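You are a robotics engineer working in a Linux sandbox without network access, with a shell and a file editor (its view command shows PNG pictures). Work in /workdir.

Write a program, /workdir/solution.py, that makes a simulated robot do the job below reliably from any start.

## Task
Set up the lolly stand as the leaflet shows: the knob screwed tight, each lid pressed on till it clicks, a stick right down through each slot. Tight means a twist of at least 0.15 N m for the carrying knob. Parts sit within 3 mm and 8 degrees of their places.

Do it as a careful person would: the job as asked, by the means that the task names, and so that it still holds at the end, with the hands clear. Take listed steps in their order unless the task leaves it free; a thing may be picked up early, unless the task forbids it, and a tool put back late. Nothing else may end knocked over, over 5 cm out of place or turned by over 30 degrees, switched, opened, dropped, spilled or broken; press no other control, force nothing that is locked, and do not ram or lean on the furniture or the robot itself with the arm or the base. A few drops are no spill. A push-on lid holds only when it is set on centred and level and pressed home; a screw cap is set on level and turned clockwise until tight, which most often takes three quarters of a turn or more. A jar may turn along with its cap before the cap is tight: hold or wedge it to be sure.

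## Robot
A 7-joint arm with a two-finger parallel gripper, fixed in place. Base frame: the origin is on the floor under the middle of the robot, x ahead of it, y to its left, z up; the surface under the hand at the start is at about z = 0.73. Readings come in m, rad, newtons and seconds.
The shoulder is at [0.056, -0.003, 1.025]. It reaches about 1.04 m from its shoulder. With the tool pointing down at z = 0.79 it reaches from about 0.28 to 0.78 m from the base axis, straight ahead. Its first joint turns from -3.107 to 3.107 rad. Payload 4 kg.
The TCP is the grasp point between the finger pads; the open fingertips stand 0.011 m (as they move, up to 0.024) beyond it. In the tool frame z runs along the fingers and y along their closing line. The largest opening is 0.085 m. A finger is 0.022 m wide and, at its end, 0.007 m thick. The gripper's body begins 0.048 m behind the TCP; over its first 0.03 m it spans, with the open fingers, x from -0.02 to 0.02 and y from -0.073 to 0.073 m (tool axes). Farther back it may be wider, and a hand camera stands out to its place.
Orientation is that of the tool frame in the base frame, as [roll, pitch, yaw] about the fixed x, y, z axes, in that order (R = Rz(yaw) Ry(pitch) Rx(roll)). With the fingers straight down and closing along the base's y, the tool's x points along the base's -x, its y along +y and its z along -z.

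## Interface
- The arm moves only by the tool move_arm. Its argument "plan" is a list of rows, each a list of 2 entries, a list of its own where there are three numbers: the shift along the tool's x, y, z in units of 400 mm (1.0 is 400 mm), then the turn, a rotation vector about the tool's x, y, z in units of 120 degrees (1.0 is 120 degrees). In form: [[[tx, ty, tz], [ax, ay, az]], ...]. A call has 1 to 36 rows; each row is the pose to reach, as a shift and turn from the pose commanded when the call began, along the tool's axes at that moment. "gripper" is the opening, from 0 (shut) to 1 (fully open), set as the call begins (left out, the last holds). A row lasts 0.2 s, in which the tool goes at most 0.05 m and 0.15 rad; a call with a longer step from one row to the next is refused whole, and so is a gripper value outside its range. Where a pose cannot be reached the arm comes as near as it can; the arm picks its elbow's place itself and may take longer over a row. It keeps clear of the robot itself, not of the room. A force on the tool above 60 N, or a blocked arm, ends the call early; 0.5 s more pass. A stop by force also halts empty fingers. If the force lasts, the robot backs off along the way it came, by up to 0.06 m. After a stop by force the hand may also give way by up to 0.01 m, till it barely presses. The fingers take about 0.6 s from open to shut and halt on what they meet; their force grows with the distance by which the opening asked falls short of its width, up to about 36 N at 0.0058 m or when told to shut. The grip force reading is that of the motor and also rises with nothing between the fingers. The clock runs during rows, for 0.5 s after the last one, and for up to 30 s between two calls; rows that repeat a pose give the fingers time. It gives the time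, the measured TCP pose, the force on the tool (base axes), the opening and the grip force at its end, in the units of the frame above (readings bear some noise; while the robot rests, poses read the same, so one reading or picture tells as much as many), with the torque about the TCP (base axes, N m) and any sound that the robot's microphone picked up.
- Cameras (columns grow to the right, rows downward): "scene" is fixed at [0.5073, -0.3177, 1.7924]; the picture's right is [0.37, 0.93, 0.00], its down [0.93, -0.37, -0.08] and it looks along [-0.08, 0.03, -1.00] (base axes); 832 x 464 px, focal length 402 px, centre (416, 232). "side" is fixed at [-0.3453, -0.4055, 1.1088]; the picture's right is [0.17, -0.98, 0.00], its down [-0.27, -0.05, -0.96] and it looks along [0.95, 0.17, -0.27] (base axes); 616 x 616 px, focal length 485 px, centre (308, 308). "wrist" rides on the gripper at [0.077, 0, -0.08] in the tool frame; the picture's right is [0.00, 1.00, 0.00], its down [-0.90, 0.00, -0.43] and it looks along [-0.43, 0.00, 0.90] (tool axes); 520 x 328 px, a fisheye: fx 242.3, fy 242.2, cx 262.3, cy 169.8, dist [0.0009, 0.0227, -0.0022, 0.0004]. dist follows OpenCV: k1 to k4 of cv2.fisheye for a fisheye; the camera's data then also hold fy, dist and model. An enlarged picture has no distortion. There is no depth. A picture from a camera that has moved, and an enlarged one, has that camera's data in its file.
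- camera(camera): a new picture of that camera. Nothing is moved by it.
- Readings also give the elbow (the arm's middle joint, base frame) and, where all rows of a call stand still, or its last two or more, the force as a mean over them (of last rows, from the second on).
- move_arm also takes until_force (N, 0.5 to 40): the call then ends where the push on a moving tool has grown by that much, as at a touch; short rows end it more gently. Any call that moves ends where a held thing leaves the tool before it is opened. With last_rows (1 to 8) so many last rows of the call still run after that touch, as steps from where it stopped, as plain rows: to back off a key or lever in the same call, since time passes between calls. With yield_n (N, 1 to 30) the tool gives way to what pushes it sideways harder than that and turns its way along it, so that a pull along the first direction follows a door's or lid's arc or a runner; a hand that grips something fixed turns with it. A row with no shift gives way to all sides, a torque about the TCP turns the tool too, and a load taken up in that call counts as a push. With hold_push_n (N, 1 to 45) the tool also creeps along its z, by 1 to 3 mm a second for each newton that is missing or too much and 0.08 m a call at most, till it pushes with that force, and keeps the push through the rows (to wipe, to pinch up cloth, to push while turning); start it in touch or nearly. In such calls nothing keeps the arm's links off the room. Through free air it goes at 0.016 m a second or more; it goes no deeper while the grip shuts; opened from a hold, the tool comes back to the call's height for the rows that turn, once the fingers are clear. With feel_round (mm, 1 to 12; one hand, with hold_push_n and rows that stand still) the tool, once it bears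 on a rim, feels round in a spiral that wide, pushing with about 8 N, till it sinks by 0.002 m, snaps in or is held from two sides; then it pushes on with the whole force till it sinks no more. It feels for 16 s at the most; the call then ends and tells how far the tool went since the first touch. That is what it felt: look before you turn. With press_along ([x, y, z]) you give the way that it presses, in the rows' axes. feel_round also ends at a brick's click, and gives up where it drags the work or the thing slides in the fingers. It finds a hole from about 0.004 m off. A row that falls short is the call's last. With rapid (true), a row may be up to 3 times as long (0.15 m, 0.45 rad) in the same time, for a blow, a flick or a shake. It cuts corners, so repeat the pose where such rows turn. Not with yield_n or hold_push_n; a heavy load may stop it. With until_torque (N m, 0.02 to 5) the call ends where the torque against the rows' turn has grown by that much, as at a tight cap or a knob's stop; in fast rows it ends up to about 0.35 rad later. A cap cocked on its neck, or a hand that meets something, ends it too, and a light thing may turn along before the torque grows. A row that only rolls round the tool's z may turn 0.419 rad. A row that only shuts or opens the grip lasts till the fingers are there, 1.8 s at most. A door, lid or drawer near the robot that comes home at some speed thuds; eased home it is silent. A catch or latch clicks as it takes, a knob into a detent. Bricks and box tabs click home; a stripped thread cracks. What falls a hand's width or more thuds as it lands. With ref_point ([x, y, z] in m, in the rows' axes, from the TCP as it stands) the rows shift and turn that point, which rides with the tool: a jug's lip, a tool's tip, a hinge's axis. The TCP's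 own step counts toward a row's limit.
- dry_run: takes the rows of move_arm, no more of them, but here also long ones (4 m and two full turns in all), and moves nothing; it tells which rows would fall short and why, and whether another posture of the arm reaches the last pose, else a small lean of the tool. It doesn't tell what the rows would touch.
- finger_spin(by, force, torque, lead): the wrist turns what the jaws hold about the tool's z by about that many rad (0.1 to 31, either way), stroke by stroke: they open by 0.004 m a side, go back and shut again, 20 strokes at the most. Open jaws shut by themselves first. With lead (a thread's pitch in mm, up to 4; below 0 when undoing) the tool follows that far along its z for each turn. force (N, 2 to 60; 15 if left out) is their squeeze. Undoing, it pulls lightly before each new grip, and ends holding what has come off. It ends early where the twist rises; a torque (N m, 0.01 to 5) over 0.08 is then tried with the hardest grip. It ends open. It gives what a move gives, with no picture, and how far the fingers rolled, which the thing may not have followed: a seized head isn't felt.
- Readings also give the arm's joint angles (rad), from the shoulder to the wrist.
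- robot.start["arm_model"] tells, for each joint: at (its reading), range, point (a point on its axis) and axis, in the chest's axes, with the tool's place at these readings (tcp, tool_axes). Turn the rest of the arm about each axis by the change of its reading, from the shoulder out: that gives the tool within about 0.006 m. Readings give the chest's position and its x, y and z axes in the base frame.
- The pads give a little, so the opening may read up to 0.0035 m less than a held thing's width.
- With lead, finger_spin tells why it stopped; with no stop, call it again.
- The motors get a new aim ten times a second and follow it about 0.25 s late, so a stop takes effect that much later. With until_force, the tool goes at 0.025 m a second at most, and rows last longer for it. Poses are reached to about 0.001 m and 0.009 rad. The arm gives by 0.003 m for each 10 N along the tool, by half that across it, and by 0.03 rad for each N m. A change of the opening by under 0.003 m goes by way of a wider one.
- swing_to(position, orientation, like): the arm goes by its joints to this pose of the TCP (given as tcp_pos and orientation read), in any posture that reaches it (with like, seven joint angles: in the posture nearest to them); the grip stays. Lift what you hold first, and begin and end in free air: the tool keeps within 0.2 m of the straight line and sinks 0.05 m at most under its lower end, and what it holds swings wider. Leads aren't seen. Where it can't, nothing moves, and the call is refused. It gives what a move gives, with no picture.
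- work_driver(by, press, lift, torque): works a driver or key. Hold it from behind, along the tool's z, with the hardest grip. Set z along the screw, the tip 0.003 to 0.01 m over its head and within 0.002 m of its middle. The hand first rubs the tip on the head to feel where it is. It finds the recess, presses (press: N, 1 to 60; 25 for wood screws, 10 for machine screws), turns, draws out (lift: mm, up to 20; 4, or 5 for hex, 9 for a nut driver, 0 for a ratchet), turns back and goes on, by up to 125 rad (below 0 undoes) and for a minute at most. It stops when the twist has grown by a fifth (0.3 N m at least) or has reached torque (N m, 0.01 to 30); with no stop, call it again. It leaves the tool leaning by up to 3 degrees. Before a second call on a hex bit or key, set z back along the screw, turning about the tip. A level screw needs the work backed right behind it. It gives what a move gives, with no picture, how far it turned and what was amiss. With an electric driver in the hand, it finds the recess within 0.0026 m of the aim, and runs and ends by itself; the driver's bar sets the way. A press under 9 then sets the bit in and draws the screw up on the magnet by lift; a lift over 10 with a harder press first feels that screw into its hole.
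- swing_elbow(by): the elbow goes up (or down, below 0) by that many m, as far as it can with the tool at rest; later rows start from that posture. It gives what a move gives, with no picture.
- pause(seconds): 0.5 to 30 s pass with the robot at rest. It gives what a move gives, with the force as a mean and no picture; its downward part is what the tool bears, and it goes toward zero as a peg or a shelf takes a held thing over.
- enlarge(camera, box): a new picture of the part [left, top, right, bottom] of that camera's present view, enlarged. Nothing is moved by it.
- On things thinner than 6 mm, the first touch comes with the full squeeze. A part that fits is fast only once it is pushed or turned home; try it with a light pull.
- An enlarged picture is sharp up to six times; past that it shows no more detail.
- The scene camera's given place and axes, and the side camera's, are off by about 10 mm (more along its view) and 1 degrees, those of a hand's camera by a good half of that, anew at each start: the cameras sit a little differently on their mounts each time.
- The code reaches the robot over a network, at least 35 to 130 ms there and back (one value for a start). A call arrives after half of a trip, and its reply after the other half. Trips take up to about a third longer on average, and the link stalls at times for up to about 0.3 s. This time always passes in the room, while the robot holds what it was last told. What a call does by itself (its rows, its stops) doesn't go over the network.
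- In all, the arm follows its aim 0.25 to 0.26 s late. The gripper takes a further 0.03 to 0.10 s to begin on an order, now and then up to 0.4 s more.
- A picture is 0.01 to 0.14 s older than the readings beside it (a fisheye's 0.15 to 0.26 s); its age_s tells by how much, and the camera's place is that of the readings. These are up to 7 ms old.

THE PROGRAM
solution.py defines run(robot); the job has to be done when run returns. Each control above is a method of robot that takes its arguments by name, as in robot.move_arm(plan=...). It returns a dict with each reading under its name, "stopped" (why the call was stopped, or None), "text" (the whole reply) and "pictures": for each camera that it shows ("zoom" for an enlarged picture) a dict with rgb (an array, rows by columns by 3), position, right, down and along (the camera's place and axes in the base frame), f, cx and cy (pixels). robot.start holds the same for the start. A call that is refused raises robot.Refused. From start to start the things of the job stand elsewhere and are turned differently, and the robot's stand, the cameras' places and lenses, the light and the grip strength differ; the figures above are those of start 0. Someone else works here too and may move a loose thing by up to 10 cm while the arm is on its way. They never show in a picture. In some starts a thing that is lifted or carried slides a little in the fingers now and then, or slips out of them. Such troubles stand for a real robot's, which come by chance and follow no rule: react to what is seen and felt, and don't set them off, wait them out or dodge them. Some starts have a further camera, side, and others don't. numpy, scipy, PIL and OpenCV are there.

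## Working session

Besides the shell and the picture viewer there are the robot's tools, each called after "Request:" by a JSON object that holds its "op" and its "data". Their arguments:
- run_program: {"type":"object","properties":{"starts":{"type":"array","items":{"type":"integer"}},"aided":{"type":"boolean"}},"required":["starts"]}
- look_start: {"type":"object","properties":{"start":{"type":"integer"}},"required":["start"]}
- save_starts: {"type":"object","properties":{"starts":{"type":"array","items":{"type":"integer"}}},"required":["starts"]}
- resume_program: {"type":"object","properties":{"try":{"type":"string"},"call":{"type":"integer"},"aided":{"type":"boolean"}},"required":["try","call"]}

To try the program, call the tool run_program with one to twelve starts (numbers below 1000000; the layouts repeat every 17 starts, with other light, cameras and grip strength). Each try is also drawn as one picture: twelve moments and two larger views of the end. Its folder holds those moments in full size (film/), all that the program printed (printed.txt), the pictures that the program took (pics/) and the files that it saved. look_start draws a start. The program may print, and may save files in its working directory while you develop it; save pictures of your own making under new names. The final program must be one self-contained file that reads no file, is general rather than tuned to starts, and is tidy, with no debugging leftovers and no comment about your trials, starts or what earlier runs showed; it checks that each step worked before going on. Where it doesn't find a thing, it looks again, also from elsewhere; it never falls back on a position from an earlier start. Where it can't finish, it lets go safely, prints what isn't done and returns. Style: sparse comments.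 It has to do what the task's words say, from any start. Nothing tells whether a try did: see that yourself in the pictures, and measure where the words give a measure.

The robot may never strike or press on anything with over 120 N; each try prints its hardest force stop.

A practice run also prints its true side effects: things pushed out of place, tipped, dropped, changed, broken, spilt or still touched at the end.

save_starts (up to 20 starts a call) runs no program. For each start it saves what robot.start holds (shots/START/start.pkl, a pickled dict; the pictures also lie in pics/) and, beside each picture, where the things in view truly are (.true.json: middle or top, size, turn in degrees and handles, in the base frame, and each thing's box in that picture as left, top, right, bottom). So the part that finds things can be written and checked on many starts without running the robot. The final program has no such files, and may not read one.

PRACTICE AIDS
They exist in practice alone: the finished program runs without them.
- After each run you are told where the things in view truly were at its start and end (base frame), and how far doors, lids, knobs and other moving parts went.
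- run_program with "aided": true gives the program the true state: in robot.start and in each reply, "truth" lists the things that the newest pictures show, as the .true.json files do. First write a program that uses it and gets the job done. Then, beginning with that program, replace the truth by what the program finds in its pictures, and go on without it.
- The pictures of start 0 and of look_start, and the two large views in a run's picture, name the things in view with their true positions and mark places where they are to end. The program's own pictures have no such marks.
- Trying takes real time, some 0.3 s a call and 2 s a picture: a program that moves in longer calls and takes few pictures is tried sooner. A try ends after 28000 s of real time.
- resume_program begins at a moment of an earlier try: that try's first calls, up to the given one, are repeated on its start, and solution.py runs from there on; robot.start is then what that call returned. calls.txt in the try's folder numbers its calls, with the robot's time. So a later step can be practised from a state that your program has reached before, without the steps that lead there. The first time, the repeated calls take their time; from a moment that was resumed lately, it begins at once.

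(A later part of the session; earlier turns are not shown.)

```bash
cd /workdir && ls . src dev && cat src/a_geometry.py src/b_vision.py
```

```text
.:
dev
dump.py
dump2.py
mont.py
pics
runs
shots
solution.py
src
start0

dev:
build.py
cal9.pkl
geo.pkl
geo0.py
hand0.py
lib0.py
lib1.py
mkscenes.py
mock.py
mont.py
off.py
room0.py
scenes.pkl
show.sh
t1.py
t10.py
t11.py
t2.py
t3.py
t4.py
t5.py
t6.py
t7.py
t8.py
t9.py

src:
a_geometry.py
b_vision.py
c_scene.py
d_arm.py
e_plan.py
f_job.py
z_debug.py
"""Sets up the lolly stand: ring holder, knob, moulds, lids and sticks, in the leaflet's order."""
from collections import namedtuple
from itertools import product

import cv2
import numpy as np
from scipy.ndimage import map_coordinates, maximum_filter
from scipy.spatial.distance import cdist
from scipy.spatial.transform import Rotation

UP = np.array([0., 0., 1.])


class Unfinished(Exception):
    """A step that could not be done."""


class Setback(Exception):
    """A mishap that another attempt may mend."""


# ---------------------------------------------------------------- frames

def frame(axes=np.eye(3), origin=(0, 0, 0)):
    pose = np.eye(4)
    pose[:3, :3], pose[:3, 3] = axes, origin
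    return pose


def turn(vector):
    return Rotation.from_rotvec(vector).as_matrix()


def rotvec(axes):
    return Rotation.from_matrix(axes).as_rotvec()


def twist(six):
    return frame(turn(six[3:6]), six[:3])


def upright(origin, yaw=0.):
    return frame(turn(yaw * UP), origin)


def raised(pose, by):
    return frame(origin=by * UP) @ pose


def inv(pose):
    return frame(pose[:3, :3].T, -pose[:3, :3].T @ pose[:3, 3])


def apply(pose, points):
    return points @ pose[:3, :3].T + pose[:3, 3]


def norm(vectors):
    return np.linalg.norm(vectors, axis=-1)


def unit(vectors):
    return vectors / np.maximum(norm(vectors), 1e-12)[..., None]


def level(angle):
    return np.stack([np.cos(angle), np.sin(angle), np.zeros_like(angle)], -1)


def bearing(vector):
    return np.arctan2(vector[..., 1], vector[..., 0])


def wrap(angle, period=2 * np.pi):
    return (angle + period / 2) % period - period / 2


def lean(pose):
    return np.arccos(np.clip(pose[2, 2], -1, 1))


def attitude(heading, tilt):
    """Tool axes with the camera's side toward `heading` and the fingers leaning that way by `tilt`."""
    return turn(heading * UP) @ turn([0, -tilt, 0]) @ np.diag([1., -1., -1.])


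# ---------------------------------------------------------------- the hand

MOUNT = frame(attitude(np.pi / 2, 0) @ np.diag([1., -1., -1.]), (.0771, 0, -.0804))
MOUNT[:3, :3] = turn([0, -.445, 0]) @ MOUNT[:3, :3]


def fingertip(width):
    """How far the fingertips stand beyond the TCP."""
    return np.sqrt(.0571 ** 2 - (width / 2 - .0042) ** 2) - .0331


def hand_boxes(width):
    """The hand as boxes in the tool frame, each a low and a high corner."""
    gap, tip = width / 2, fingertip(width)
    finger = np.array([[(-.011, gap, tip - .038), (.011, gap + .007, tip)],
                       [(-.008, gap, tip - .04), (.008, gap + .0145, tip - .006)],
                       [(-.018, gap, tip - .06), (.018, gap + .034, tip - .039)],
                       [(-.018, .01, -.095), (.018, .061 + gap / 3, tip - .06)]])
    body = [[(-.02, -.04, -.075), (.02, .04, -.048)],
            [(-.038, -.04, -.16), (.038, .04, -.075)],
            [(-.058, -.016, -.118), (-.034, .016, -.083)],
            [(.066, -.014, -.113), (.104, .014, -.078)],
            [(.03, -.045, -.162), (.08, .045, -.14)],
            [(-.044, -.044, -.35), (.044, .044, -.16)]]
    return np.concatenate([finger, np.sort(finger * [1, -1, 1], axis=1), body])


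def hand_points(width):
    """Points along the edges and over the lower faces of the hand's boxes."""
    points = []
    for low, high in hand_boxes(width):
        pitch = .01 if high[2] > -.1 else .03
        axes = [np.linspace(a, b, int((b - a) / pitch) + 2) for a, b in zip(low, high)]
        grid = np.stack(np.meshgrid(*axes), -1).reshape(-1, 3)
        points.append(grid[(((grid == low) | (grid == high)).sum(1) >= 2) | (grid[:, 2] == high[2])])
    return np.concatenate(points)


# ---------------------------------------------------------------- the parts

# Radius against height; a part's frame lies in the middle of its foot.
PROFILE = {kind: np.array(nodes).T for kind, nodes in {
    'base': [(0, .078), (.004, .078), (.0041, .0127), (.0565, .0127), (.0566, .009), (.075, .009),
             (.079, .004), (.0935, .004)],
    'holder': [(0, .017), (.022, .017)],
    'knob': [(0, .011), (.015, .011), (.0399, .0076), (.04, .0157), (.0535, .0157), (.058, .011)],
    'mould': [(0, .0138), (.026, .016), (.0528, .0181), (.053, .022), (.0552, .022), (.0554, .0184),
              (.074, .0184), (.075, .0175)],
    'lid': [(0, .022), (.0134, .022), (.0135, .009), (.022, .009)],
    'stick': [(z, .004) for z in np.linspace(0, .114, 9)],
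    'rack': [(0, .022), (.035, .024)]}.items()}
RINGS = .062 * level(np.arange(6) * np.pi / 3)
SLOTS = np.array([(0, y, 0) for y in np.arange(-2.5, 3) * .032])
RACK = np.array([.024, .096, .035])

# What an edge shows in: brightness of either sign, or a colour that is stronger inside.
PLAIN, LIGHT, GREEN, PINK, WOOD = range(5)


def circle(radius, z, channel, count=48, centre=0., side=1, bulge=0.):
    """Edge points as rows of place, tangent, outward direction, channel and rounding."""
    out = level((np.arange(count) + .5) * 2 * np.pi / count)
    return np.c_[out * radius + z * UP + centre, np.cross(UP, out), out * side, [(channel, bulge)] * count]


def segment(start, end, out, channel, count):
    share = np.arange(1, count + 1)[:, None] / (count + 1)
    return np.c_[start + (end - start) * share, [[*unit(end - start), *out, channel, 0]] * count]


def polygon(corners, channel, count, side=1):
    corners = np.array(corners)
    return np.vstack([segment(a, b, side * np.cross(unit(b - a), UP), channel, count)
                      for a, b in zip(corners, np.roll(corners, -1, 0))])


def hexagon(across, z, side=1):
    return polygon(level(np.radians(30 + 60 * np.arange(6))) * across / 3 ** .5 + z * UP, PLAIN, 5, side)


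def rectangle(x, y, z, channel, count):
    return polygon([(x, y, z), (-x, y, z), (-x, -y, z), (x, -y, z)], channel, count)


def flanks(r0, z0, r1, z1, eye, channel, count):
    """The two outlines of a cone as the eye sees them."""
    cosine = (r0 + (r1 - r0) / (z1 - z0) * (eye[2] - z0)) / max(norm(eye[:2]), 1e-6)
    if abs(cosine) > .9:
        return np.zeros((0, 11))
    sides = level(bearing(eye) + np.array([1, -1]) * np.arccos(cosine))
    return np.vstack([segment(out * r0 + z0 * UP, out * r1 + z1 * UP, out, channel, count) for out in sides])


def facing_away(edges, eye, margin=0.):
    return edges[(unit(eye - edges[:, :3]) * edges[:, 6:9]).sum(1) < margin]


def edge_model(kind, eye):
    """The edges that a part shows to an eye, both in the part's frame."""
    if kind == 'base':
        edges = [circle(.0766, .004, LIGHT, 96), circle(.0127, .0565, PLAIN, 36),
                 circle(.003, .0935, PLAIN, 12), flanks(.0127, .008, .0127, .0565, eye, PLAIN, 10)]
    elif kind == 'holder':
        rings = np.vstack([circle(radius, .0037, PLAIN, 30, centre, side)
                           for centre in RINGS for radius, side in ((.026, 1), (.019, -1))])
        edges = [facing_away(rings[norm(rings[:, :2]) > .038], eye, .05),
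                 facing_away(np.vstack([circle(.017, .022, PLAIN, 24), hexagon(.017, .022, -1)]), eye, .2)]
    elif kind == 'knob':
        edges = [circle(r, z, PINK, 36) for r, z in ((.011, 0), (.0155, .04), (.0155, .0535), (.011, .058))]
        edges += [flanks(.011, 0, .011, .015, eye, PINK, 6), flanks(.011, .015, .0076, .04, eye, PINK, 8),
                  flanks(.0155, .04, .0155, .0535, eye, PINK, 6)]
    elif kind == 'mould':
        edges = [circle(.0138, 0, GREEN), circle(.021, .0542, GREEN, bulge=.001),
                 circle(.0172, .0738, GREEN, bulge=.0012), circle(.0172, .0738, LIGHT, side=-1, bulge=.0012),
                 flanks(.0138, 0, .0181, .053, eye, GREEN, 12), flanks(.0184, .056, .0184, .074, eye, GREEN, 6)]
    elif kind == 'lid':
        edges = [circle(.022, 0, PINK, 64), circle(.022, .0134, PINK, 64),
                 flanks(.022, 0, .022, .0134, eye, PINK, 4)]
    elif kind == 'stick':
        out = unit(np.cross(UP, eye))
        corner = np.sign(out) * (.005, .001, 0)
        edges = [segment(side * corner + .004 * UP, side * corner + .11 * UP, side * out, WOOD, 24) for side in (1, -1)]
    else:
        top, foot = rectangle(*RACK, WOOD, 16), rectangle(*RACK[:2], 0, WOOD, 16)
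        edges = [facing_away(top, eye), foot[((eye - foot[:, :3]) * foot[:, 6:9]).sum(1) > 0]]
    return np.vstack(edges)


# The edges that tell how a part is turned.
POST_EDGES = np.vstack([hexagon(.016, .075), hexagon(.012, .079)])
SLOT_EDGES = np.vstack([rectangle(.0092, .008, .0215, PLAIN, 10), rectangle(.0092, .008, .0134, PLAIN, 10),
                        *np.split(rectangle(.0056, .0015, .0188, PLAIN, 14), 4)[::2]])


class Thing:
    def __init__(self, kind, pose):
        self.kind, self.pose = kind, pose

    @property
    def origin(self):
        return self.pose[:3, 3]

    @property
    def yaw(self):
        return bearing(self.pose[:3, 0])

    def ball(self):
        """Middle and radius of a ball that holds the thing."""
        heights, radii = PROFILE[self.kind]
        radius = .1 if self.kind in ('holder', 'rack') else np.hypot(radii, heights - heights[-1] / 2).max()
        return apply(self.pose, heights[-1] / 2 * UP), radius

    def contains(self, points):
        local = apply(inv(self.pose), points)
        z, radius = local[..., 2], norm(local[..., :2])
        if self.kind in ('rack', 'stick'):
            half = RACK * [1, 1, .5] if self.kind == 'rack' else np.array([.005, .0015, .057])
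            return (abs(local - half[2] * UP) < half - .0003).all(-1)
        inside = radius < np.interp(z, *PROFILE[self.kind], left=0, right=0) - .0003
        if self.kind == 'holder':
            flat = level(wrap(bearing(local), np.pi / 3)) * radius[..., None]
            off = norm(flat - RINGS[0])
            spoke = (abs(flat[..., 1]) < .006) & (radius < .04)
            inside |= (z > 0) & (z < .0036) & (spoke | (off > .019) & (off < .026))
        return inside

    def blocks(self, points, ways, length):
        """Which rays, from points along unit ways, pass through the thing."""
        middle, radius = self.ball()
        nearest = ((middle - points) * ways).sum(1)
        near = (norm(points + ways * nearest[:, None] - middle) < radius) & (nearest > -radius)
        steps = nearest[near, None] + np.linspace(-radius, radius, 64)
        inside = self.contains(points[near, None] + ways[near, None] * steps[..., None])
        near[near] = (inside & (steps > .001) & (steps < length)).any(1)
        return near

    def discs(self):
        """Level discs that outline the thing, as rows of middle and radius in its own frame."""
        if self.kind == 'rack':
            return np.array([(0, y, RACK[2], .027) for _, y, _ in SLOTS])
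        discs = [(0, 0, z, r) for z, r in PROFILE[self.kind].T]
        return np.array(discs + [(x, y, .004, .026) for x, y, _ in RINGS if self.kind == 'holder'])

    def outline(self):
        rim = level(np.arange(12) * np.pi / 6)
        return apply(self.pose, np.vstack([disc[:3] + disc[3] * rim for disc in self.discs()]))

    def columns(self):
        """Upright cylinders that cover the thing, as rows of x, y, top and radius."""
        nodes = self.discs()
        return np.c_[apply(self.pose, nodes[:, :3]) + np.outer(nodes[:, 3] * np.sin(lean(self.pose)), UP), nodes[:, 3]]


# ---------------------------------------------------------------- pictures

class View:
    """A picture and its camera. `error` is the mounting error that all wrist views share."""

    def __init__(self, picture, error, width=.085):
        axes = np.array([picture[key] for key in ('right', 'down', 'along')]).T
        self.given = frame(Rotation.from_matrix(axes).as_matrix(), picture['position'])
        self.tool = self.given @ inv(MOUNT)
        self.error, self.width = error, width
        self.focal = np.array([picture['f'], picture.get('fy', picture['f'])])
        self.centre = np.array([picture['cx'], picture['cy']]) - .5
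        self.dist = picture.get('dist')
        self.raw = picture['rgb']  #D
        self.rgb = cv2.GaussianBlur(picture['rgb'].astype(np.float32), (0, 0), .8)
        self.size = np.array(self.rgb.shape[1::-1])
        r, g, b = self.rgb.transpose(2, 0, 1)
        light = (r + g + b) / 3
        self.channels = np.array([light, light, g - (r + b) / 2, r - g, g - b])

    @property
    def pose(self):
        return self.given @ twist(self.error)

    @property
    def eye(self):
        return self.pose[:3, 3]

    def project(self, points):
        local = apply(inv(self.pose), points)
        if self.dist is None:
            return self.centre + self.focal * local[..., :2] / np.maximum(local[..., 2:], 1e-4)
        angle = np.arctan2(norm(local[..., :2]), local[..., 2])
        angle = angle * np.polyval([*self.dist[::-1], 1], np.minimum(angle, 1.3) ** 2)
        return self.centre + self.focal * unit(local[..., :2]) * angle[..., None]

    def covers(self, pixels):
        inside = ((pixels > 3) & (pixels < self.size - 4)).all(-1)
        return inside if self.dist is None else inside & (norm(pixels - self.centre) < 1.08 * self.focal[0])

    def behind_hand(self, points, margin=.0005):
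        start, end = apply(inv(self.tool), self.eye), apply(inv(self.tool), points)
        boxes = hand_boxes(self.width)[:9] + np.array([-margin, margin])[:, None]
        shares = (boxes[None] - start) / (end - start + 1e-9)[:, None, None]
        enter, leave = shares.min(2).max(-1), shares.max(2).min(-1)
        return ((enter < leave) & (enter > 0) & (enter < 1)).any(1)

    def colour(self, channel):
        """Where the picture has a part's colour, whatever the light and the camera's cast."""
        logs = np.log(self.rgb + 8)
        tints = (logs - logs.mean(2, keepdims=True)).reshape(-1, 3)
        bright = self.channels[LIGHT].ravel() > np.median(self.channels[LIGHT])
        r, g, b = (logs - np.median(tints[bright], 0)).transpose(2, 0, 1)
        mask = {GREEN: (g - r > .1) & (g - b > .3), PINK: (r - g > .25) & (b - g > -.06),
                WOOD: (r - g > .1) & (g - b > .17) & (r - b > .4)}[channel]
        return mask.astype(np.float32)

    def sample(self, image, points):
        """An image's values at a grid of points; NaN where the view does not show them."""
        shown = np.ones(image.shape, np.uint8)
        for low, high in hand_boxes(self.width)[:9] if self.dist is not None else []:
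            corners = self.project(apply(self.tool, np.array(list(product(*zip(low - .002, high + .002))))))
            cv2.fillConvexPoly(shown, cv2.convexHull(corners.astype(np.int32)), 0)
        pixels = self.project(points).astype(np.float32)
        values = cv2.remap(np.where(shown, image, np.nan).astype(np.float32), pixels, None, cv2.INTER_LINEAR)
        return np.where(self.covers(pixels), values, np.nan)


class Edges:
    """The strength of a picture's edges across a thing's visible model edges, within a span."""

    def __init__(self, view, thing, others, span, model=None):
        eye = view.eye
        rows = edge_model(thing.kind, apply(inv(thing.pose), eye)) if model is None else model
        points = apply(thing.pose, rows[:, :3])
        ways, out = unit(eye - points), rows[:, 6:9] @ thing.pose[:3, :3].T
        across = unit(np.cross(rows[:, 3:6] @ thing.pose[:3, :3].T, ways))
        across *= np.sign((across * out).sum(1))[:, None]
        points = points + across * rows[:, 10:]
        channel, beside = rows[:, 9].astype(int), points + across * .0006
        hidden = ~view.covers(view.project(points)) | view.behind_hand(beside)
        if model is None:
            behind = thing.blocks(beside, -ways, 1.) & (channel >= GREEN)
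            hidden |= behind | thing.blocks(beside + ways * .002, ways, 1.) & (channel != LIGHT)
        for other in others:
            if other is not thing:
                hidden |= other.blocks(beside, ways, 1.)
        self.points, self.across, channel = points[~hidden], across[~hidden], channel[~hidden]
        self.step = norm(thing.ball()[0] - eye) / view.focal[0]
        self.half = max(int(span / self.step), 3)
        offsets = np.arange(-self.half - 1, self.half + 2) * self.step
        u, v = np.moveaxis(view.project(self.points[:, None] + self.across[:, None] * offsets[:, None]), -1, 0)
        values, light = (map_coordinates(view.channels, [u * 0 + which, v, u], order=1, mode='nearest')
                         for which in (channel[:, None], LIGHT))
        drop = (values[:, :-2] - values[:, 2:]) / (light.mean(1, keepdims=True) + 20)
        self.strength = np.where(channel[:, None] == PLAIN, abs(drop), drop)

    def support(self, shifts):
        """How well the edges would fit, for each shift of the thing."""
        index = np.rint(shifts @ self.across.T / self.step).astype(int) + self.half
        padded = np.pad(np.tanh(np.maximum(self.strength, 0) / .08), ((0, 0), (1, 1)))
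        return padded[np.arange(len(padded)), np.clip(index + 1, 0, 2 * self.half + 2)].sum(1)

    def offsets(self):
        """For each point the distance to the picture's edge, and whether there is one."""
        nearness = np.exp(-.5 * np.linspace(-1, 1, 2 * self.half + 1) ** 2)
        index = np.clip((self.strength * nearness).argmax(1), 1, 2 * self.half - 1)
        before, peak, after = (self.strength[np.arange(len(index)), index + k] for k in (-1, 0, 1))
        fraction = np.clip((after - before) / np.maximum(2 * (2 * peak - before - after), 1e-6), -1, 1)
        return (index - self.half + fraction) * self.step, (peak > .025) & (peak >= before) & (peak >= after)

    def equations(self, about):
        """Weighted rows that tie a small twist of the thing, in the frame `about`, to its edges."""
        offsets, found = self.offsets()
        noise = max(self.step, .0004)
        weight = found / noise / np.sqrt(1 + (offsets / noise) ** 2)
        points, across = apply(inv(about), self.points), self.across @ about[:3, :3]
        return np.c_[across, np.cross(points, across)] * weight[:, None], offsets * weight

    def agreeing(self):
        offsets, found = self.offsets()
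        return found & (abs(offsets) < max(self.step, .0006))


STANDING = np.array([.02, .02, 1e-5, 1e-5, 1e-5, .1])


def fit(views, group, others, search=.004, slack=STANDING, about=None):
    """Moves a rigid group of things onto its edges in the views. Returns the share that agrees.

    `slack` is how far each part of the twist may be expected to go, in the frame `about`."""
    about = group[0].pose.copy() if about is None else about
    starts = [thing.pose for thing in group]

    def edges_at(six, span):
        for thing, start in zip(group, starts):
            thing.pose = about @ twist(six) @ inv(about) @ start
        return [Edges(view, thing, others, span) for view in views for thing in group]

    six = np.zeros(6)
    edges = edges_at(six, search * 1.5)
    steps = np.arange(-search, search, max(min(e.step for e in edges), search / 25))
    shifts = np.zeros((len(steps) ** 2, 3))
    shifts[:, np.argsort(slack[:3])[1:]] = list(product(steps, steps))
    six[:3] = shifts[sum(e.support(shifts @ about[:3, :3].T) for e in edges).argmax()]
    for span in (.003, .002, .0015, .0012, .001):
        rows, wanted = zip(*(e.equations(about @ twist(six)) for e in edges_at(six, span)))
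        six += np.linalg.lstsq(np.vstack([*rows, np.diag(1 / slack)]), np.r_[np.concatenate(wanted), -six / slack],
                               rcond=None)[0]
    agreeing = np.concatenate([e.agreeing() for e in edges_at(six, .0015)])
    return agreeing.sum() / max(len(agreeing), 25)


def best_yaw(views, thing, model, yaws, others=()):
    """Turns a thing about its own axis to where `model` fits best. Returns how much that stands out."""
    poses = [thing.pose @ upright((0, 0, 0), yaw) for yaw in yaws]
    scores = np.zeros(len(poses))
    for view, (k, pose) in product(views, enumerate(poses)):
        edges = Edges(view, Thing(thing.kind, pose), [o for o in others if o is not thing], 0, model)
        scores[k] += np.tanh(np.maximum(edges.strength[:, 2:5].max(1), 0) / .15).sum()
    scores = scores - scores.min()
    top = np.where(abs(wrap(np.arange(len(yaws)) - scores.argmax(), len(yaws))) <= 3, scores, 0) ** 4
    nearby = yaws[scores.argmax()] + wrap(yaws - yaws[scores.argmax()], len(yaws) * (yaws[1] - yaws[0]))
    thing.pose = thing.pose @ upright((0, 0, 0), top @ nearby / max(top.sum(), 1e-9))
    return scores.max() / len(model) / len(views)


class Ground:
    """A square of the table, as a grid onto which views are laid flat."""

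    def __init__(self, centre, z, half=.55, cell=.0025):
        steps = np.arange(-half, half, cell)
        self.cell = cell
        self.points = np.stack(np.meshgrid(steps, steps, [0.], indexing='ij'), -1)[:, :, 0] + [*centre[:2], z]

    def lay(self, view, image, height=0.):
        return view.sample(image, self.points + height * UP)

    def slopes(self, view, height=0.):
        """The view's brightness gradient on the grid, squashed to a length under one."""
        light = self.lay(view, np.log(view.channels[LIGHT] + 8), height)
        slope = np.stack(np.gradient(light), -1)
        return slope / (norm(slope) + .04)[..., None]

    def disc(self, radius):
        size = int(radius / self.cell + 1)
        return (np.hypot(*np.mgrid[-size:size + 1, -size:size + 1]) * self.cell <= radius).astype(np.float32)

    def match(self, image, shape, yaws):
        """The pose at which `shape`, a test on level points, correlates best with the image."""
        size = int(.11 / self.cell)
        offsets = np.stack([*np.mgrid[-size:size + 1, -size:size + 1] * self.cell, np.zeros((2 * size + 1,) * 2)], -1)
        best = (-1, None)
        for yaw in yaws:
            pattern = cv2.GaussianBlur(shape(offsets @ turn(yaw * UP)).astype(np.float32), (0, 0), .8)
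            padded = np.nan_to_num(image).astype(np.float32) + .01 * (np.indices(image.shape).sum(0) % 2).astype(np.float32)
            scores = cv2.matchTemplate(padded, pattern, cv2.TM_CCOEFF_NORMED)
            i, j = np.unravel_index(scores.argmax(), scores.shape)
            if scores[i, j] > best[0]:
                best = (scores[i, j], upright(self.points[i + size, j + size], yaw))
        return best

    def line(self, slopes, length, angles):
        """The straight edge of that length that brightens most toward one of the angles."""
        best = (-1, None)
        grid = np.stack(np.meshgrid(np.arange(.1, .55, self.cell), np.arange(-.55, .55, .005), [0.], indexing='ij'), -1)[:, :, 0]
        for angle in angles:
            points = apply(upright(self.points.mean((0, 1)), angle), grid)
            cells = ((points - self.points[0, 0]) / self.cell)[..., 1::-1].astype(np.float32)
            local = cv2.remap((slopes @ turn(angle * UP)[:2, :2]).astype(np.float32), cells, None, cv2.INTER_LINEAR)
            scores = cv2.blur(local[..., 0] - abs(local[..., 1]), (int(length / .005), 1), borderType=cv2.BORDER_CONSTANT)
            if scores.max() > best[0]:
                best = (scores.max(), upright(points.reshape(-1, 3)[scores.argmax()], angle))
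        return best

    def peaks(self, scores, least):
        tops = (scores == maximum_filter(scores, 9)) & (scores > least)
        return self.points[tops][np.argsort(-scores[tops])]


def mean_of(layers, doubt=0.):
    """The mean over the layers that have a value; `doubt` counts against thin evidence."""
    return np.nansum(layers, 0) / np.maximum(np.isfinite(layers).sum(0) + doubt, 1e-6)
```

```bash
cd /workdir && cat src/c_scene.py src/d_arm.py
```

```text
# ---------------------------------------------------------------- the scene

# Colour, and (height, radius) of level cuts that lie inside a standing part.
CUTS = {'lid': (PINK, [(.007, .021)]),
        'knob': (PINK, [(.007, .01), (.025, .008), (.047, .015)]),
        'mould': (GREEN, [(.005, .013), (.035, .016), (.07, .018)])}


class Scene:
    """What is known of the table: its height, the things on it and what the hand must keep off."""

    def __init__(self):
        self.error = np.zeros(6)
        self.table = .73
        self.things = []
        self.clutter = np.zeros((0, 4))
        self.walls = []
        self.leaflet = np.zeros((0, 4))

    def columns(self, *without):
        return np.vstack([self.clutter, self.leaflet, *(t.columns() for t in self.things if t not in without)])

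    def wall_gap(self, points):
        return min([.015 - apply(inv(wall), points)[..., 0].max() for wall in self.walls], default=1.)

    def rough_middles(self, picture):
        """Where the green and the pink parts gather, from the room's camera."""
        view = View(picture, np.zeros(6))
        ground = Ground(np.zeros(2), self.table, 1.1, .005)
        middles = []
        for channel in (GREEN, PINK):
            points = ground.points[ground.lay(view, view.colour(channel), .03) > .5]
            points = points[norm(points[:, :2]) < 1.]
            middles.append(np.median(points, 0) if len(points) > 20 else None)
        return middles

    def find_holder(self, view, centre, height=0.):
        ground = Ground(centre, self.table + height)
        light = ground.lay(view, np.log(view.channels[LIGHT] + 8), .003)
        blur = [cv2.GaussianBlur(layer.astype(np.float32), (0, 0), 5) for layer in (np.nan_to_num(light), np.isfinite(light))]
        relief = np.clip(light - blur[0] / (blur[1] + 1e-6), -.15, .15)
        shape = Thing('holder', np.eye(4))
        score, pose = ground.match(relief, lambda points: shape.contains(points + .002 * UP), np.radians(np.arange(0, 60, 5)))
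        log('holder score', score)  #D
        return Thing('holder', pose) if score > .3 else None

    def sight_holder(self, view, centre):
        """The holder as a view shows it before calibration, when it may seem too near or too far."""
        for height in (0, .015, -.015, .03, -.03):
            if holder := self.find_holder(view, centre, height):
                shares = [fit([view], [holder], [], .005, np.array([.02, .02, .02, .02, .02, .1])) for _ in range(2)]
                if shares[-1] > .75:
                    return holder
        return None

    def find_base(self, views, centre):
        ground = Ground(centre, self.table)
        rims = mean_of([norm(ground.slopes(view, .003)) for view in views], .5)
        score, pose = ground.match(rims, lambda points: abs(norm(points) - .078) < .002, [0.])
        base = Thing('base', pose)
        share = fit(views, [base], self.things)
        log('base score', score, share)  #D
        return base if score > .3 and share > .25 else None

    def find_rack(self, views, centre):
        ground = Ground(centre, self.table, .6, .004)
        wood = mean_of([ground.lay(view, view.colour(WOOD), RACK[2] - .005) for view in views], .3)
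        score, pose = ground.match(wood, lambda points: (abs(points) < RACK).all(-1), np.radians(np.arange(0, 180, 4)))
        rack = Thing('rack', pose)
        share = fit(views, [rack], self.things, .008)
        log('rack score', score, share)  #D
        if score < .5 or share < .2:
            return None
        solid = ground.points[::2, ::2][cv2.erode(wood, np.ones((3, 3)))[::2, ::2] > .7]
        solid = solid[(abs(apply(inv(rack.pose), solid)) > RACK + .02).any(1)]
        self.clutter = np.c_[solid + .1 * UP, np.full(len(solid), .006)]
        return rack

    def find_bounds(self, views, centre, outward):
        """The leaflet that leans behind the parts, and the table's sides, where walls may rise."""
        ground = Ground(centre, self.table)
        slopes = mean_of([ground.slopes(view) for view in views], .5)
        score, leaflet = ground.line(slopes, .41, outward + np.radians(np.arange(-65, 65, .5)))
        log('leaflet', score, leaflet[:3, 3], bearing(leaflet[:3, 0]))  #D
        if score > .2:
            outward = bearing(leaflet[:3, 0])
            places = np.array([(x, y, 1.1 * x) for x in np.arange(.01, .21, .02) for y in np.arange(-.22, .23, .02)])
            self.leaflet = np.c_[apply(leaflet, places), np.full(len(places), .014)]
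        sides = [ground.line(-slopes, .5, outward + np.radians(side + np.arange(-25, 25, .5))) for side in (90, -90)]
        log('walls', [(round(s, 2), p[:2, 3], bearing(p[:3, 0])) for s, p in sides])  #D
        self.walls = [pose for score, pose in sides if score > .2]

    def find_standing(self, kind, views, centre, half=.55):
        """The standing parts of a kind, best first, that are not among the known things."""
        ground, (channel, cuts) = Ground(centre, self.table, half), CUTS[kind]
        layers = []
        for view in views:
            mask = view.colour(channel)
            filled = []
            for z, radius in cuts:
                flat, disc = ground.lay(view, mask, z), ground.disc(radius)
                share, shown = (cv2.filter2D(layer.astype(np.float32), -1, disc / disc.sum())
                                for layer in (np.nan_to_num(flat), np.isfinite(flat)))
                filled.append(np.where(shown > .9, share, np.nan))
            layers.append(np.mean(filled, 0))
        found = []
        for place in ground.peaks(mean_of(layers, .1), .65)[:25]:
            part = Thing(kind, upright(place))
            taken = np.vstack([self.leaflet[:, :3], *(t.origin for t in self.things + [t for _, t in found])])
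            if norm(taken[:, :2] - place[:2]).min() < .025:
                continue
            share = fit(views, [part], self.things, .006)
            log('  ', kind, part.origin, round(share, 2))  #D
            if share > .45:
                found.append((share, part))
        return [part for _, part in sorted(found, key=lambda pair: -pair[0])]

    def calibrate(self, views, things):
        """Fits the camera's mounting error, the table's height and the standing things together."""
        for span in (.003, .003, .002, .0015, .001, .001):
            blocks, wanted = [], []
            for view, (k, thing) in product(views, enumerate(things)):
                edges = Edges(view, thing, self.things, span)
                if edges.agreeing().sum() < .3 * len(edges.points):
                    continue
                own, offsets = edges.equations(thing.pose)
                block = np.zeros((len(own), 7 + 3 * len(things)))
                block[:, :6], block[:, 6] = -edges.equations(view.pose)[0], own[:, 2]
                block[:, 7 + 3 * k:10 + 3 * k] = own[:, [0, 1, 5]]
                blocks.append(block)
                wanted.append(offsets)
            damping = np.diag(np.full(7 + 3 * len(things), 30.))
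            change = np.linalg.lstsq(np.vstack([*blocks, damping]), np.r_[np.concatenate(wanted), 0 * damping[0]], rcond=None)[0]
            self.shift_calibration(change[:7])
            for thing, (x, y, yaw) in zip(things, change[7:].reshape(-1, 3)):
                thing.pose = thing.pose @ upright((x, y, 0), yaw)
        log('calibrated', self.error, self.table, np.median(abs(np.concatenate(wanted))))  #D

    def shift_calibration(self, change):
        error = twist(self.error) @ twist(change[:6])
        self.error[:] = *error[:3, 3], *rotvec(error[:3, :3])
        self.table += change[6]
        for thing in self.things:
            thing.pose = raised(thing.pose, change[6])

    def calibrate_roughly(self, views, centre):
        """A first calibration, from where the holder seems to lie in each view. Returns the holder."""
        seen = []
        for view in views:
            if holder := self.sight_holder(view, centre):
                edges = Edges(view, holder, [], .002)
                offsets, good = edges.offsets()[0], edges.agreeing()
                seen.append((view, holder, edges.points[good], edges.across[good], offsets[good]))
        if len(seen) < 4:
            return None
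        holder = Thing('holder', upright([*seen[0][1].origin[:2], self.table], seen[0][1].yaw))
        sights = []
        for view, own, points, across, offsets in seen:
            relabel = upright((0, 0, 0), own.yaw - holder.yaw - wrap(own.yaw - holder.yaw, np.pi / 3))
            sights.append((view, apply(relabel @ inv(own.pose), points), across @ view.pose[:3, :3],
                           apply(inv(view.pose), points + across * offsets[:, None])))
        for _ in range(5):
            rows, wanted = [np.diag(np.repeat([.03, 0], [7, 3]))], [np.zeros(10)]
            for view, model, across, found in sights:
                points = apply(inv(view.pose) @ holder.pose, model)
                normal = across @ (inv(view.pose) @ holder.pose)[:3, :3]
                rows.append(np.c_[-across, -np.cross(points, across), normal[:, [2, 0, 1]], np.cross(model, normal)[:, 2]])
                wanted.append(((found - points) * across).sum(1))
            change = np.linalg.lstsq(np.vstack(rows), np.concatenate(wanted), rcond=None)[0]
            self.shift_calibration(change[:7])
            holder.pose = holder.pose @ upright((*change[7:9], change[6]), change[9])
        log('rough', len(seen), self.error, self.table, np.median(abs(np.concatenate(wanted))))  #D
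        return holder


# ---------------------------------------------------------------- the arm

UPPER_ARM, FOREARM, WRIST_TO_TCP, REACH = .4208, .3143, .3096, .712


class Arm:
    """Moves the tool through poses in the base frame and keeps track of where it is."""

    def __init__(self, robot):
        self.robot, self.reply = robot, robot.start
        self.shoulder = np.add(robot.start['chest position'], [*robot.start['arm_model']['point'][0][:2], 0])
        self.lens = robot.start['pictures']['wrist']
        self.pose = self.measured()

    @property
    def width(self):
        return self.reply['width']

    def measured(self):
        return frame(Rotation.from_euler('xyz', self.reply['orientation']).as_matrix(), self.reply['tcp_pos'])

    def wrist(self, pose):
        """The wrist's centre, seen from the shoulder."""
        return pose[:3, 3] - WRIST_TO_TCP * pose[:3, 2] - self.shoulder

    def elbow(self, pose):
        """The elbow at its highest, seen from the shoulder."""
        way, length = unit(self.wrist(pose)), norm(self.wrist(pose))
        along = (UPPER_ARM ** 2 - FOREARM ** 2 + length ** 2) / (2 * length)
        return way * along + unit(UP - way * way[2]) * np.sqrt(max(UPPER_ARM ** 2 - along ** 2, 0))

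    def winding(self, pose, near=0.):
        """How far the hand is wound from facing away from the shoulder."""
        return near + wrap(bearing(pose[:3, 1]) + np.pi / 2 - bearing(self.wrist(pose)) - near)

    def strain(self, pose):
        """A cost for coming near the arm's limits; infinite beyond them."""
        wrist, winding = self.wrist(pose), abs(self.winding(pose))
        bend = np.arccos(np.clip(unit(wrist - self.elbow(pose)) @ pose[:3, 2], -1, 1))
        if not .26 < norm(wrist) < REACH or norm(wrist[:2]) < .15 or bend > 1.95 or winding > 2.6:
            return np.inf
        return .05 * winding ** 2 + 10 * max(norm(wrist) - .68, 0) + max(.3 - bend, 0)

    def within_reach(self, pose):
        wrist = self.wrist(pose)
        excess = norm(wrist[:2]) - np.sqrt(REACH ** 2 - wrist[2] ** 2)
        return frame(origin=-max(excess, 0) * level(bearing(wrist))) @ pose

    def path(self, goals, step=.04):
        """Poses from here through the goals, in steps that a row can take."""
        joints = self.reply['joint angles']
        poses, wound = [self.pose], self.winding(self.pose, joints[6] + joints[4] * np.cos(joints[5]))
        for goal in goals:
            start, ends = poses[-1], (poses[-1], goal)
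            first, last = (bearing(self.wrist(end)) + by for end, by in zip(ends, (wound, self.winding(goal))))
            leaning = [turn(-by * UP) @ end[:3, :3] for end, by in zip(ends, (first, last))]
            tip, shift = rotvec(leaning[0].T @ leaning[1]), goal[:3, 3] - start[:3, 3]
            least = int(max(norm(shift) / step, np.hypot(last - first, norm(tip)) / .13)) + 1
            for count in range(least, 4 * least + 9):
                leg = [self.within_reach(frame(turn((first + (last - first) * share) * UP) @ leaning[0] @ turn(tip * share),
                                               start[:3, 3] + shift * share)) for share in np.arange(1, count + 1) / count]
                if norm(np.diff([pose[:3, 3] for pose in [start, *leg]], axis=0)).max() < .048:
                    break
            if count > 1 or norm(shift) > .0001 or norm(tip) + abs(last - first) > .001:
                poses += leg + leg[-1:]
            wound = self.winding(goal)
        return poses[1:]

    def run(self, poses, **options):
        """Follows the poses, a row each. Returns whether a touch that was asked for ended the move."""
        for first in range(0, len(poses), 36):
            steps = [inv(self.pose) @ pose for pose in poses[first:first + 36]]
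            plan = [[(step[:3, 3] / .4).tolist(), (rotvec(step[:3, :3]) / np.radians(120)).tolist()] for step in steps]
            self.reply = self.robot.move_arm(plan=plan, **options)
            self.pose = self.pose @ steps[-1]
            trace(self, len(steps), options)  #D
            stopped = self.reply['stopped']
            if stopped or norm(self.pose[:3, 3] - self.reply['tcp_pos']) > .012 and 'hold_push_n' not in options:
                self.pose = self.measured()
                if not stopped or 'asked' not in stopped:
                    raise Setback(stopped or 'the arm fell short')
                return True
        return False

    def move(self, *goals, step=.04, **options):
        poses = self.path(goals, step) or [self.pose]
        return self.run(poses + poses[-1:], **options)

    def feel(self, goal, force, step=.004):
        """Goes slowly toward the goal till it meets that force. Returns whether it did."""
        return self.run(self.path([goal], step) or [self.pose], until_force=force)

    def grip(self, opening):
        self.run([self.pose] * 4, gripper=opening / .085)

    def relax(self):
        """Takes off the push that a call has left standing."""
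        push = np.array(self.reply['ft_force'])[2]
        self.run([raised(self.pose, .0006 * max(push - 1, 0))] * 2)
        self.pose = self.measured()

    def raise_elbow(self):
        drift = np.array(self.reply['elbow']) - self.shoulder - self.elbow(self.pose)
        if norm(drift) > .1:
            self.reply = self.robot.swing_elbow(by=float(abs(drift[2]) + .02))
            trace(self, 'elbow', drift)  #D

    def look(self, error, *balls):
        """A view from the hand: enlarged round the balls if there are any."""
        if balls:
            middles, radii = map(np.array, zip(*balls))
            local, lens = apply(inv(self.pose @ MOUNT @ twist(error)), middles), self.lens
            pixels = unit(local[:, :2]) * np.arctan2(norm(local[:, :2]), local[:, 2])[:, None] * lens['f']
            spans = (np.arctan(radii / norm(local)) * lens['f'])[:, None] + 12
            low, high = (pixels - spans).min(0), (pixels + spans).max(0)
            size = np.array(lens['rgb'].shape[1::-1])
            half = int(np.clip((high - low).max() / 2, 44, size.min() / 2 - 2))
            u, v = np.clip((low + high) / 2 + (lens['cx'], lens['cy']), half + 1, size - half - 1).astype(int).tolist()
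            picture = self.robot.enlarge(camera='wrist', box=[u - half, v - half, u + half, v + half])['pictures']['zoom']
        else:
            picture = self.robot.camera(camera='wrist')['pictures']['wrist']
        view = View(picture, error, self.width)
        self.pose = view.tool
        return view
```

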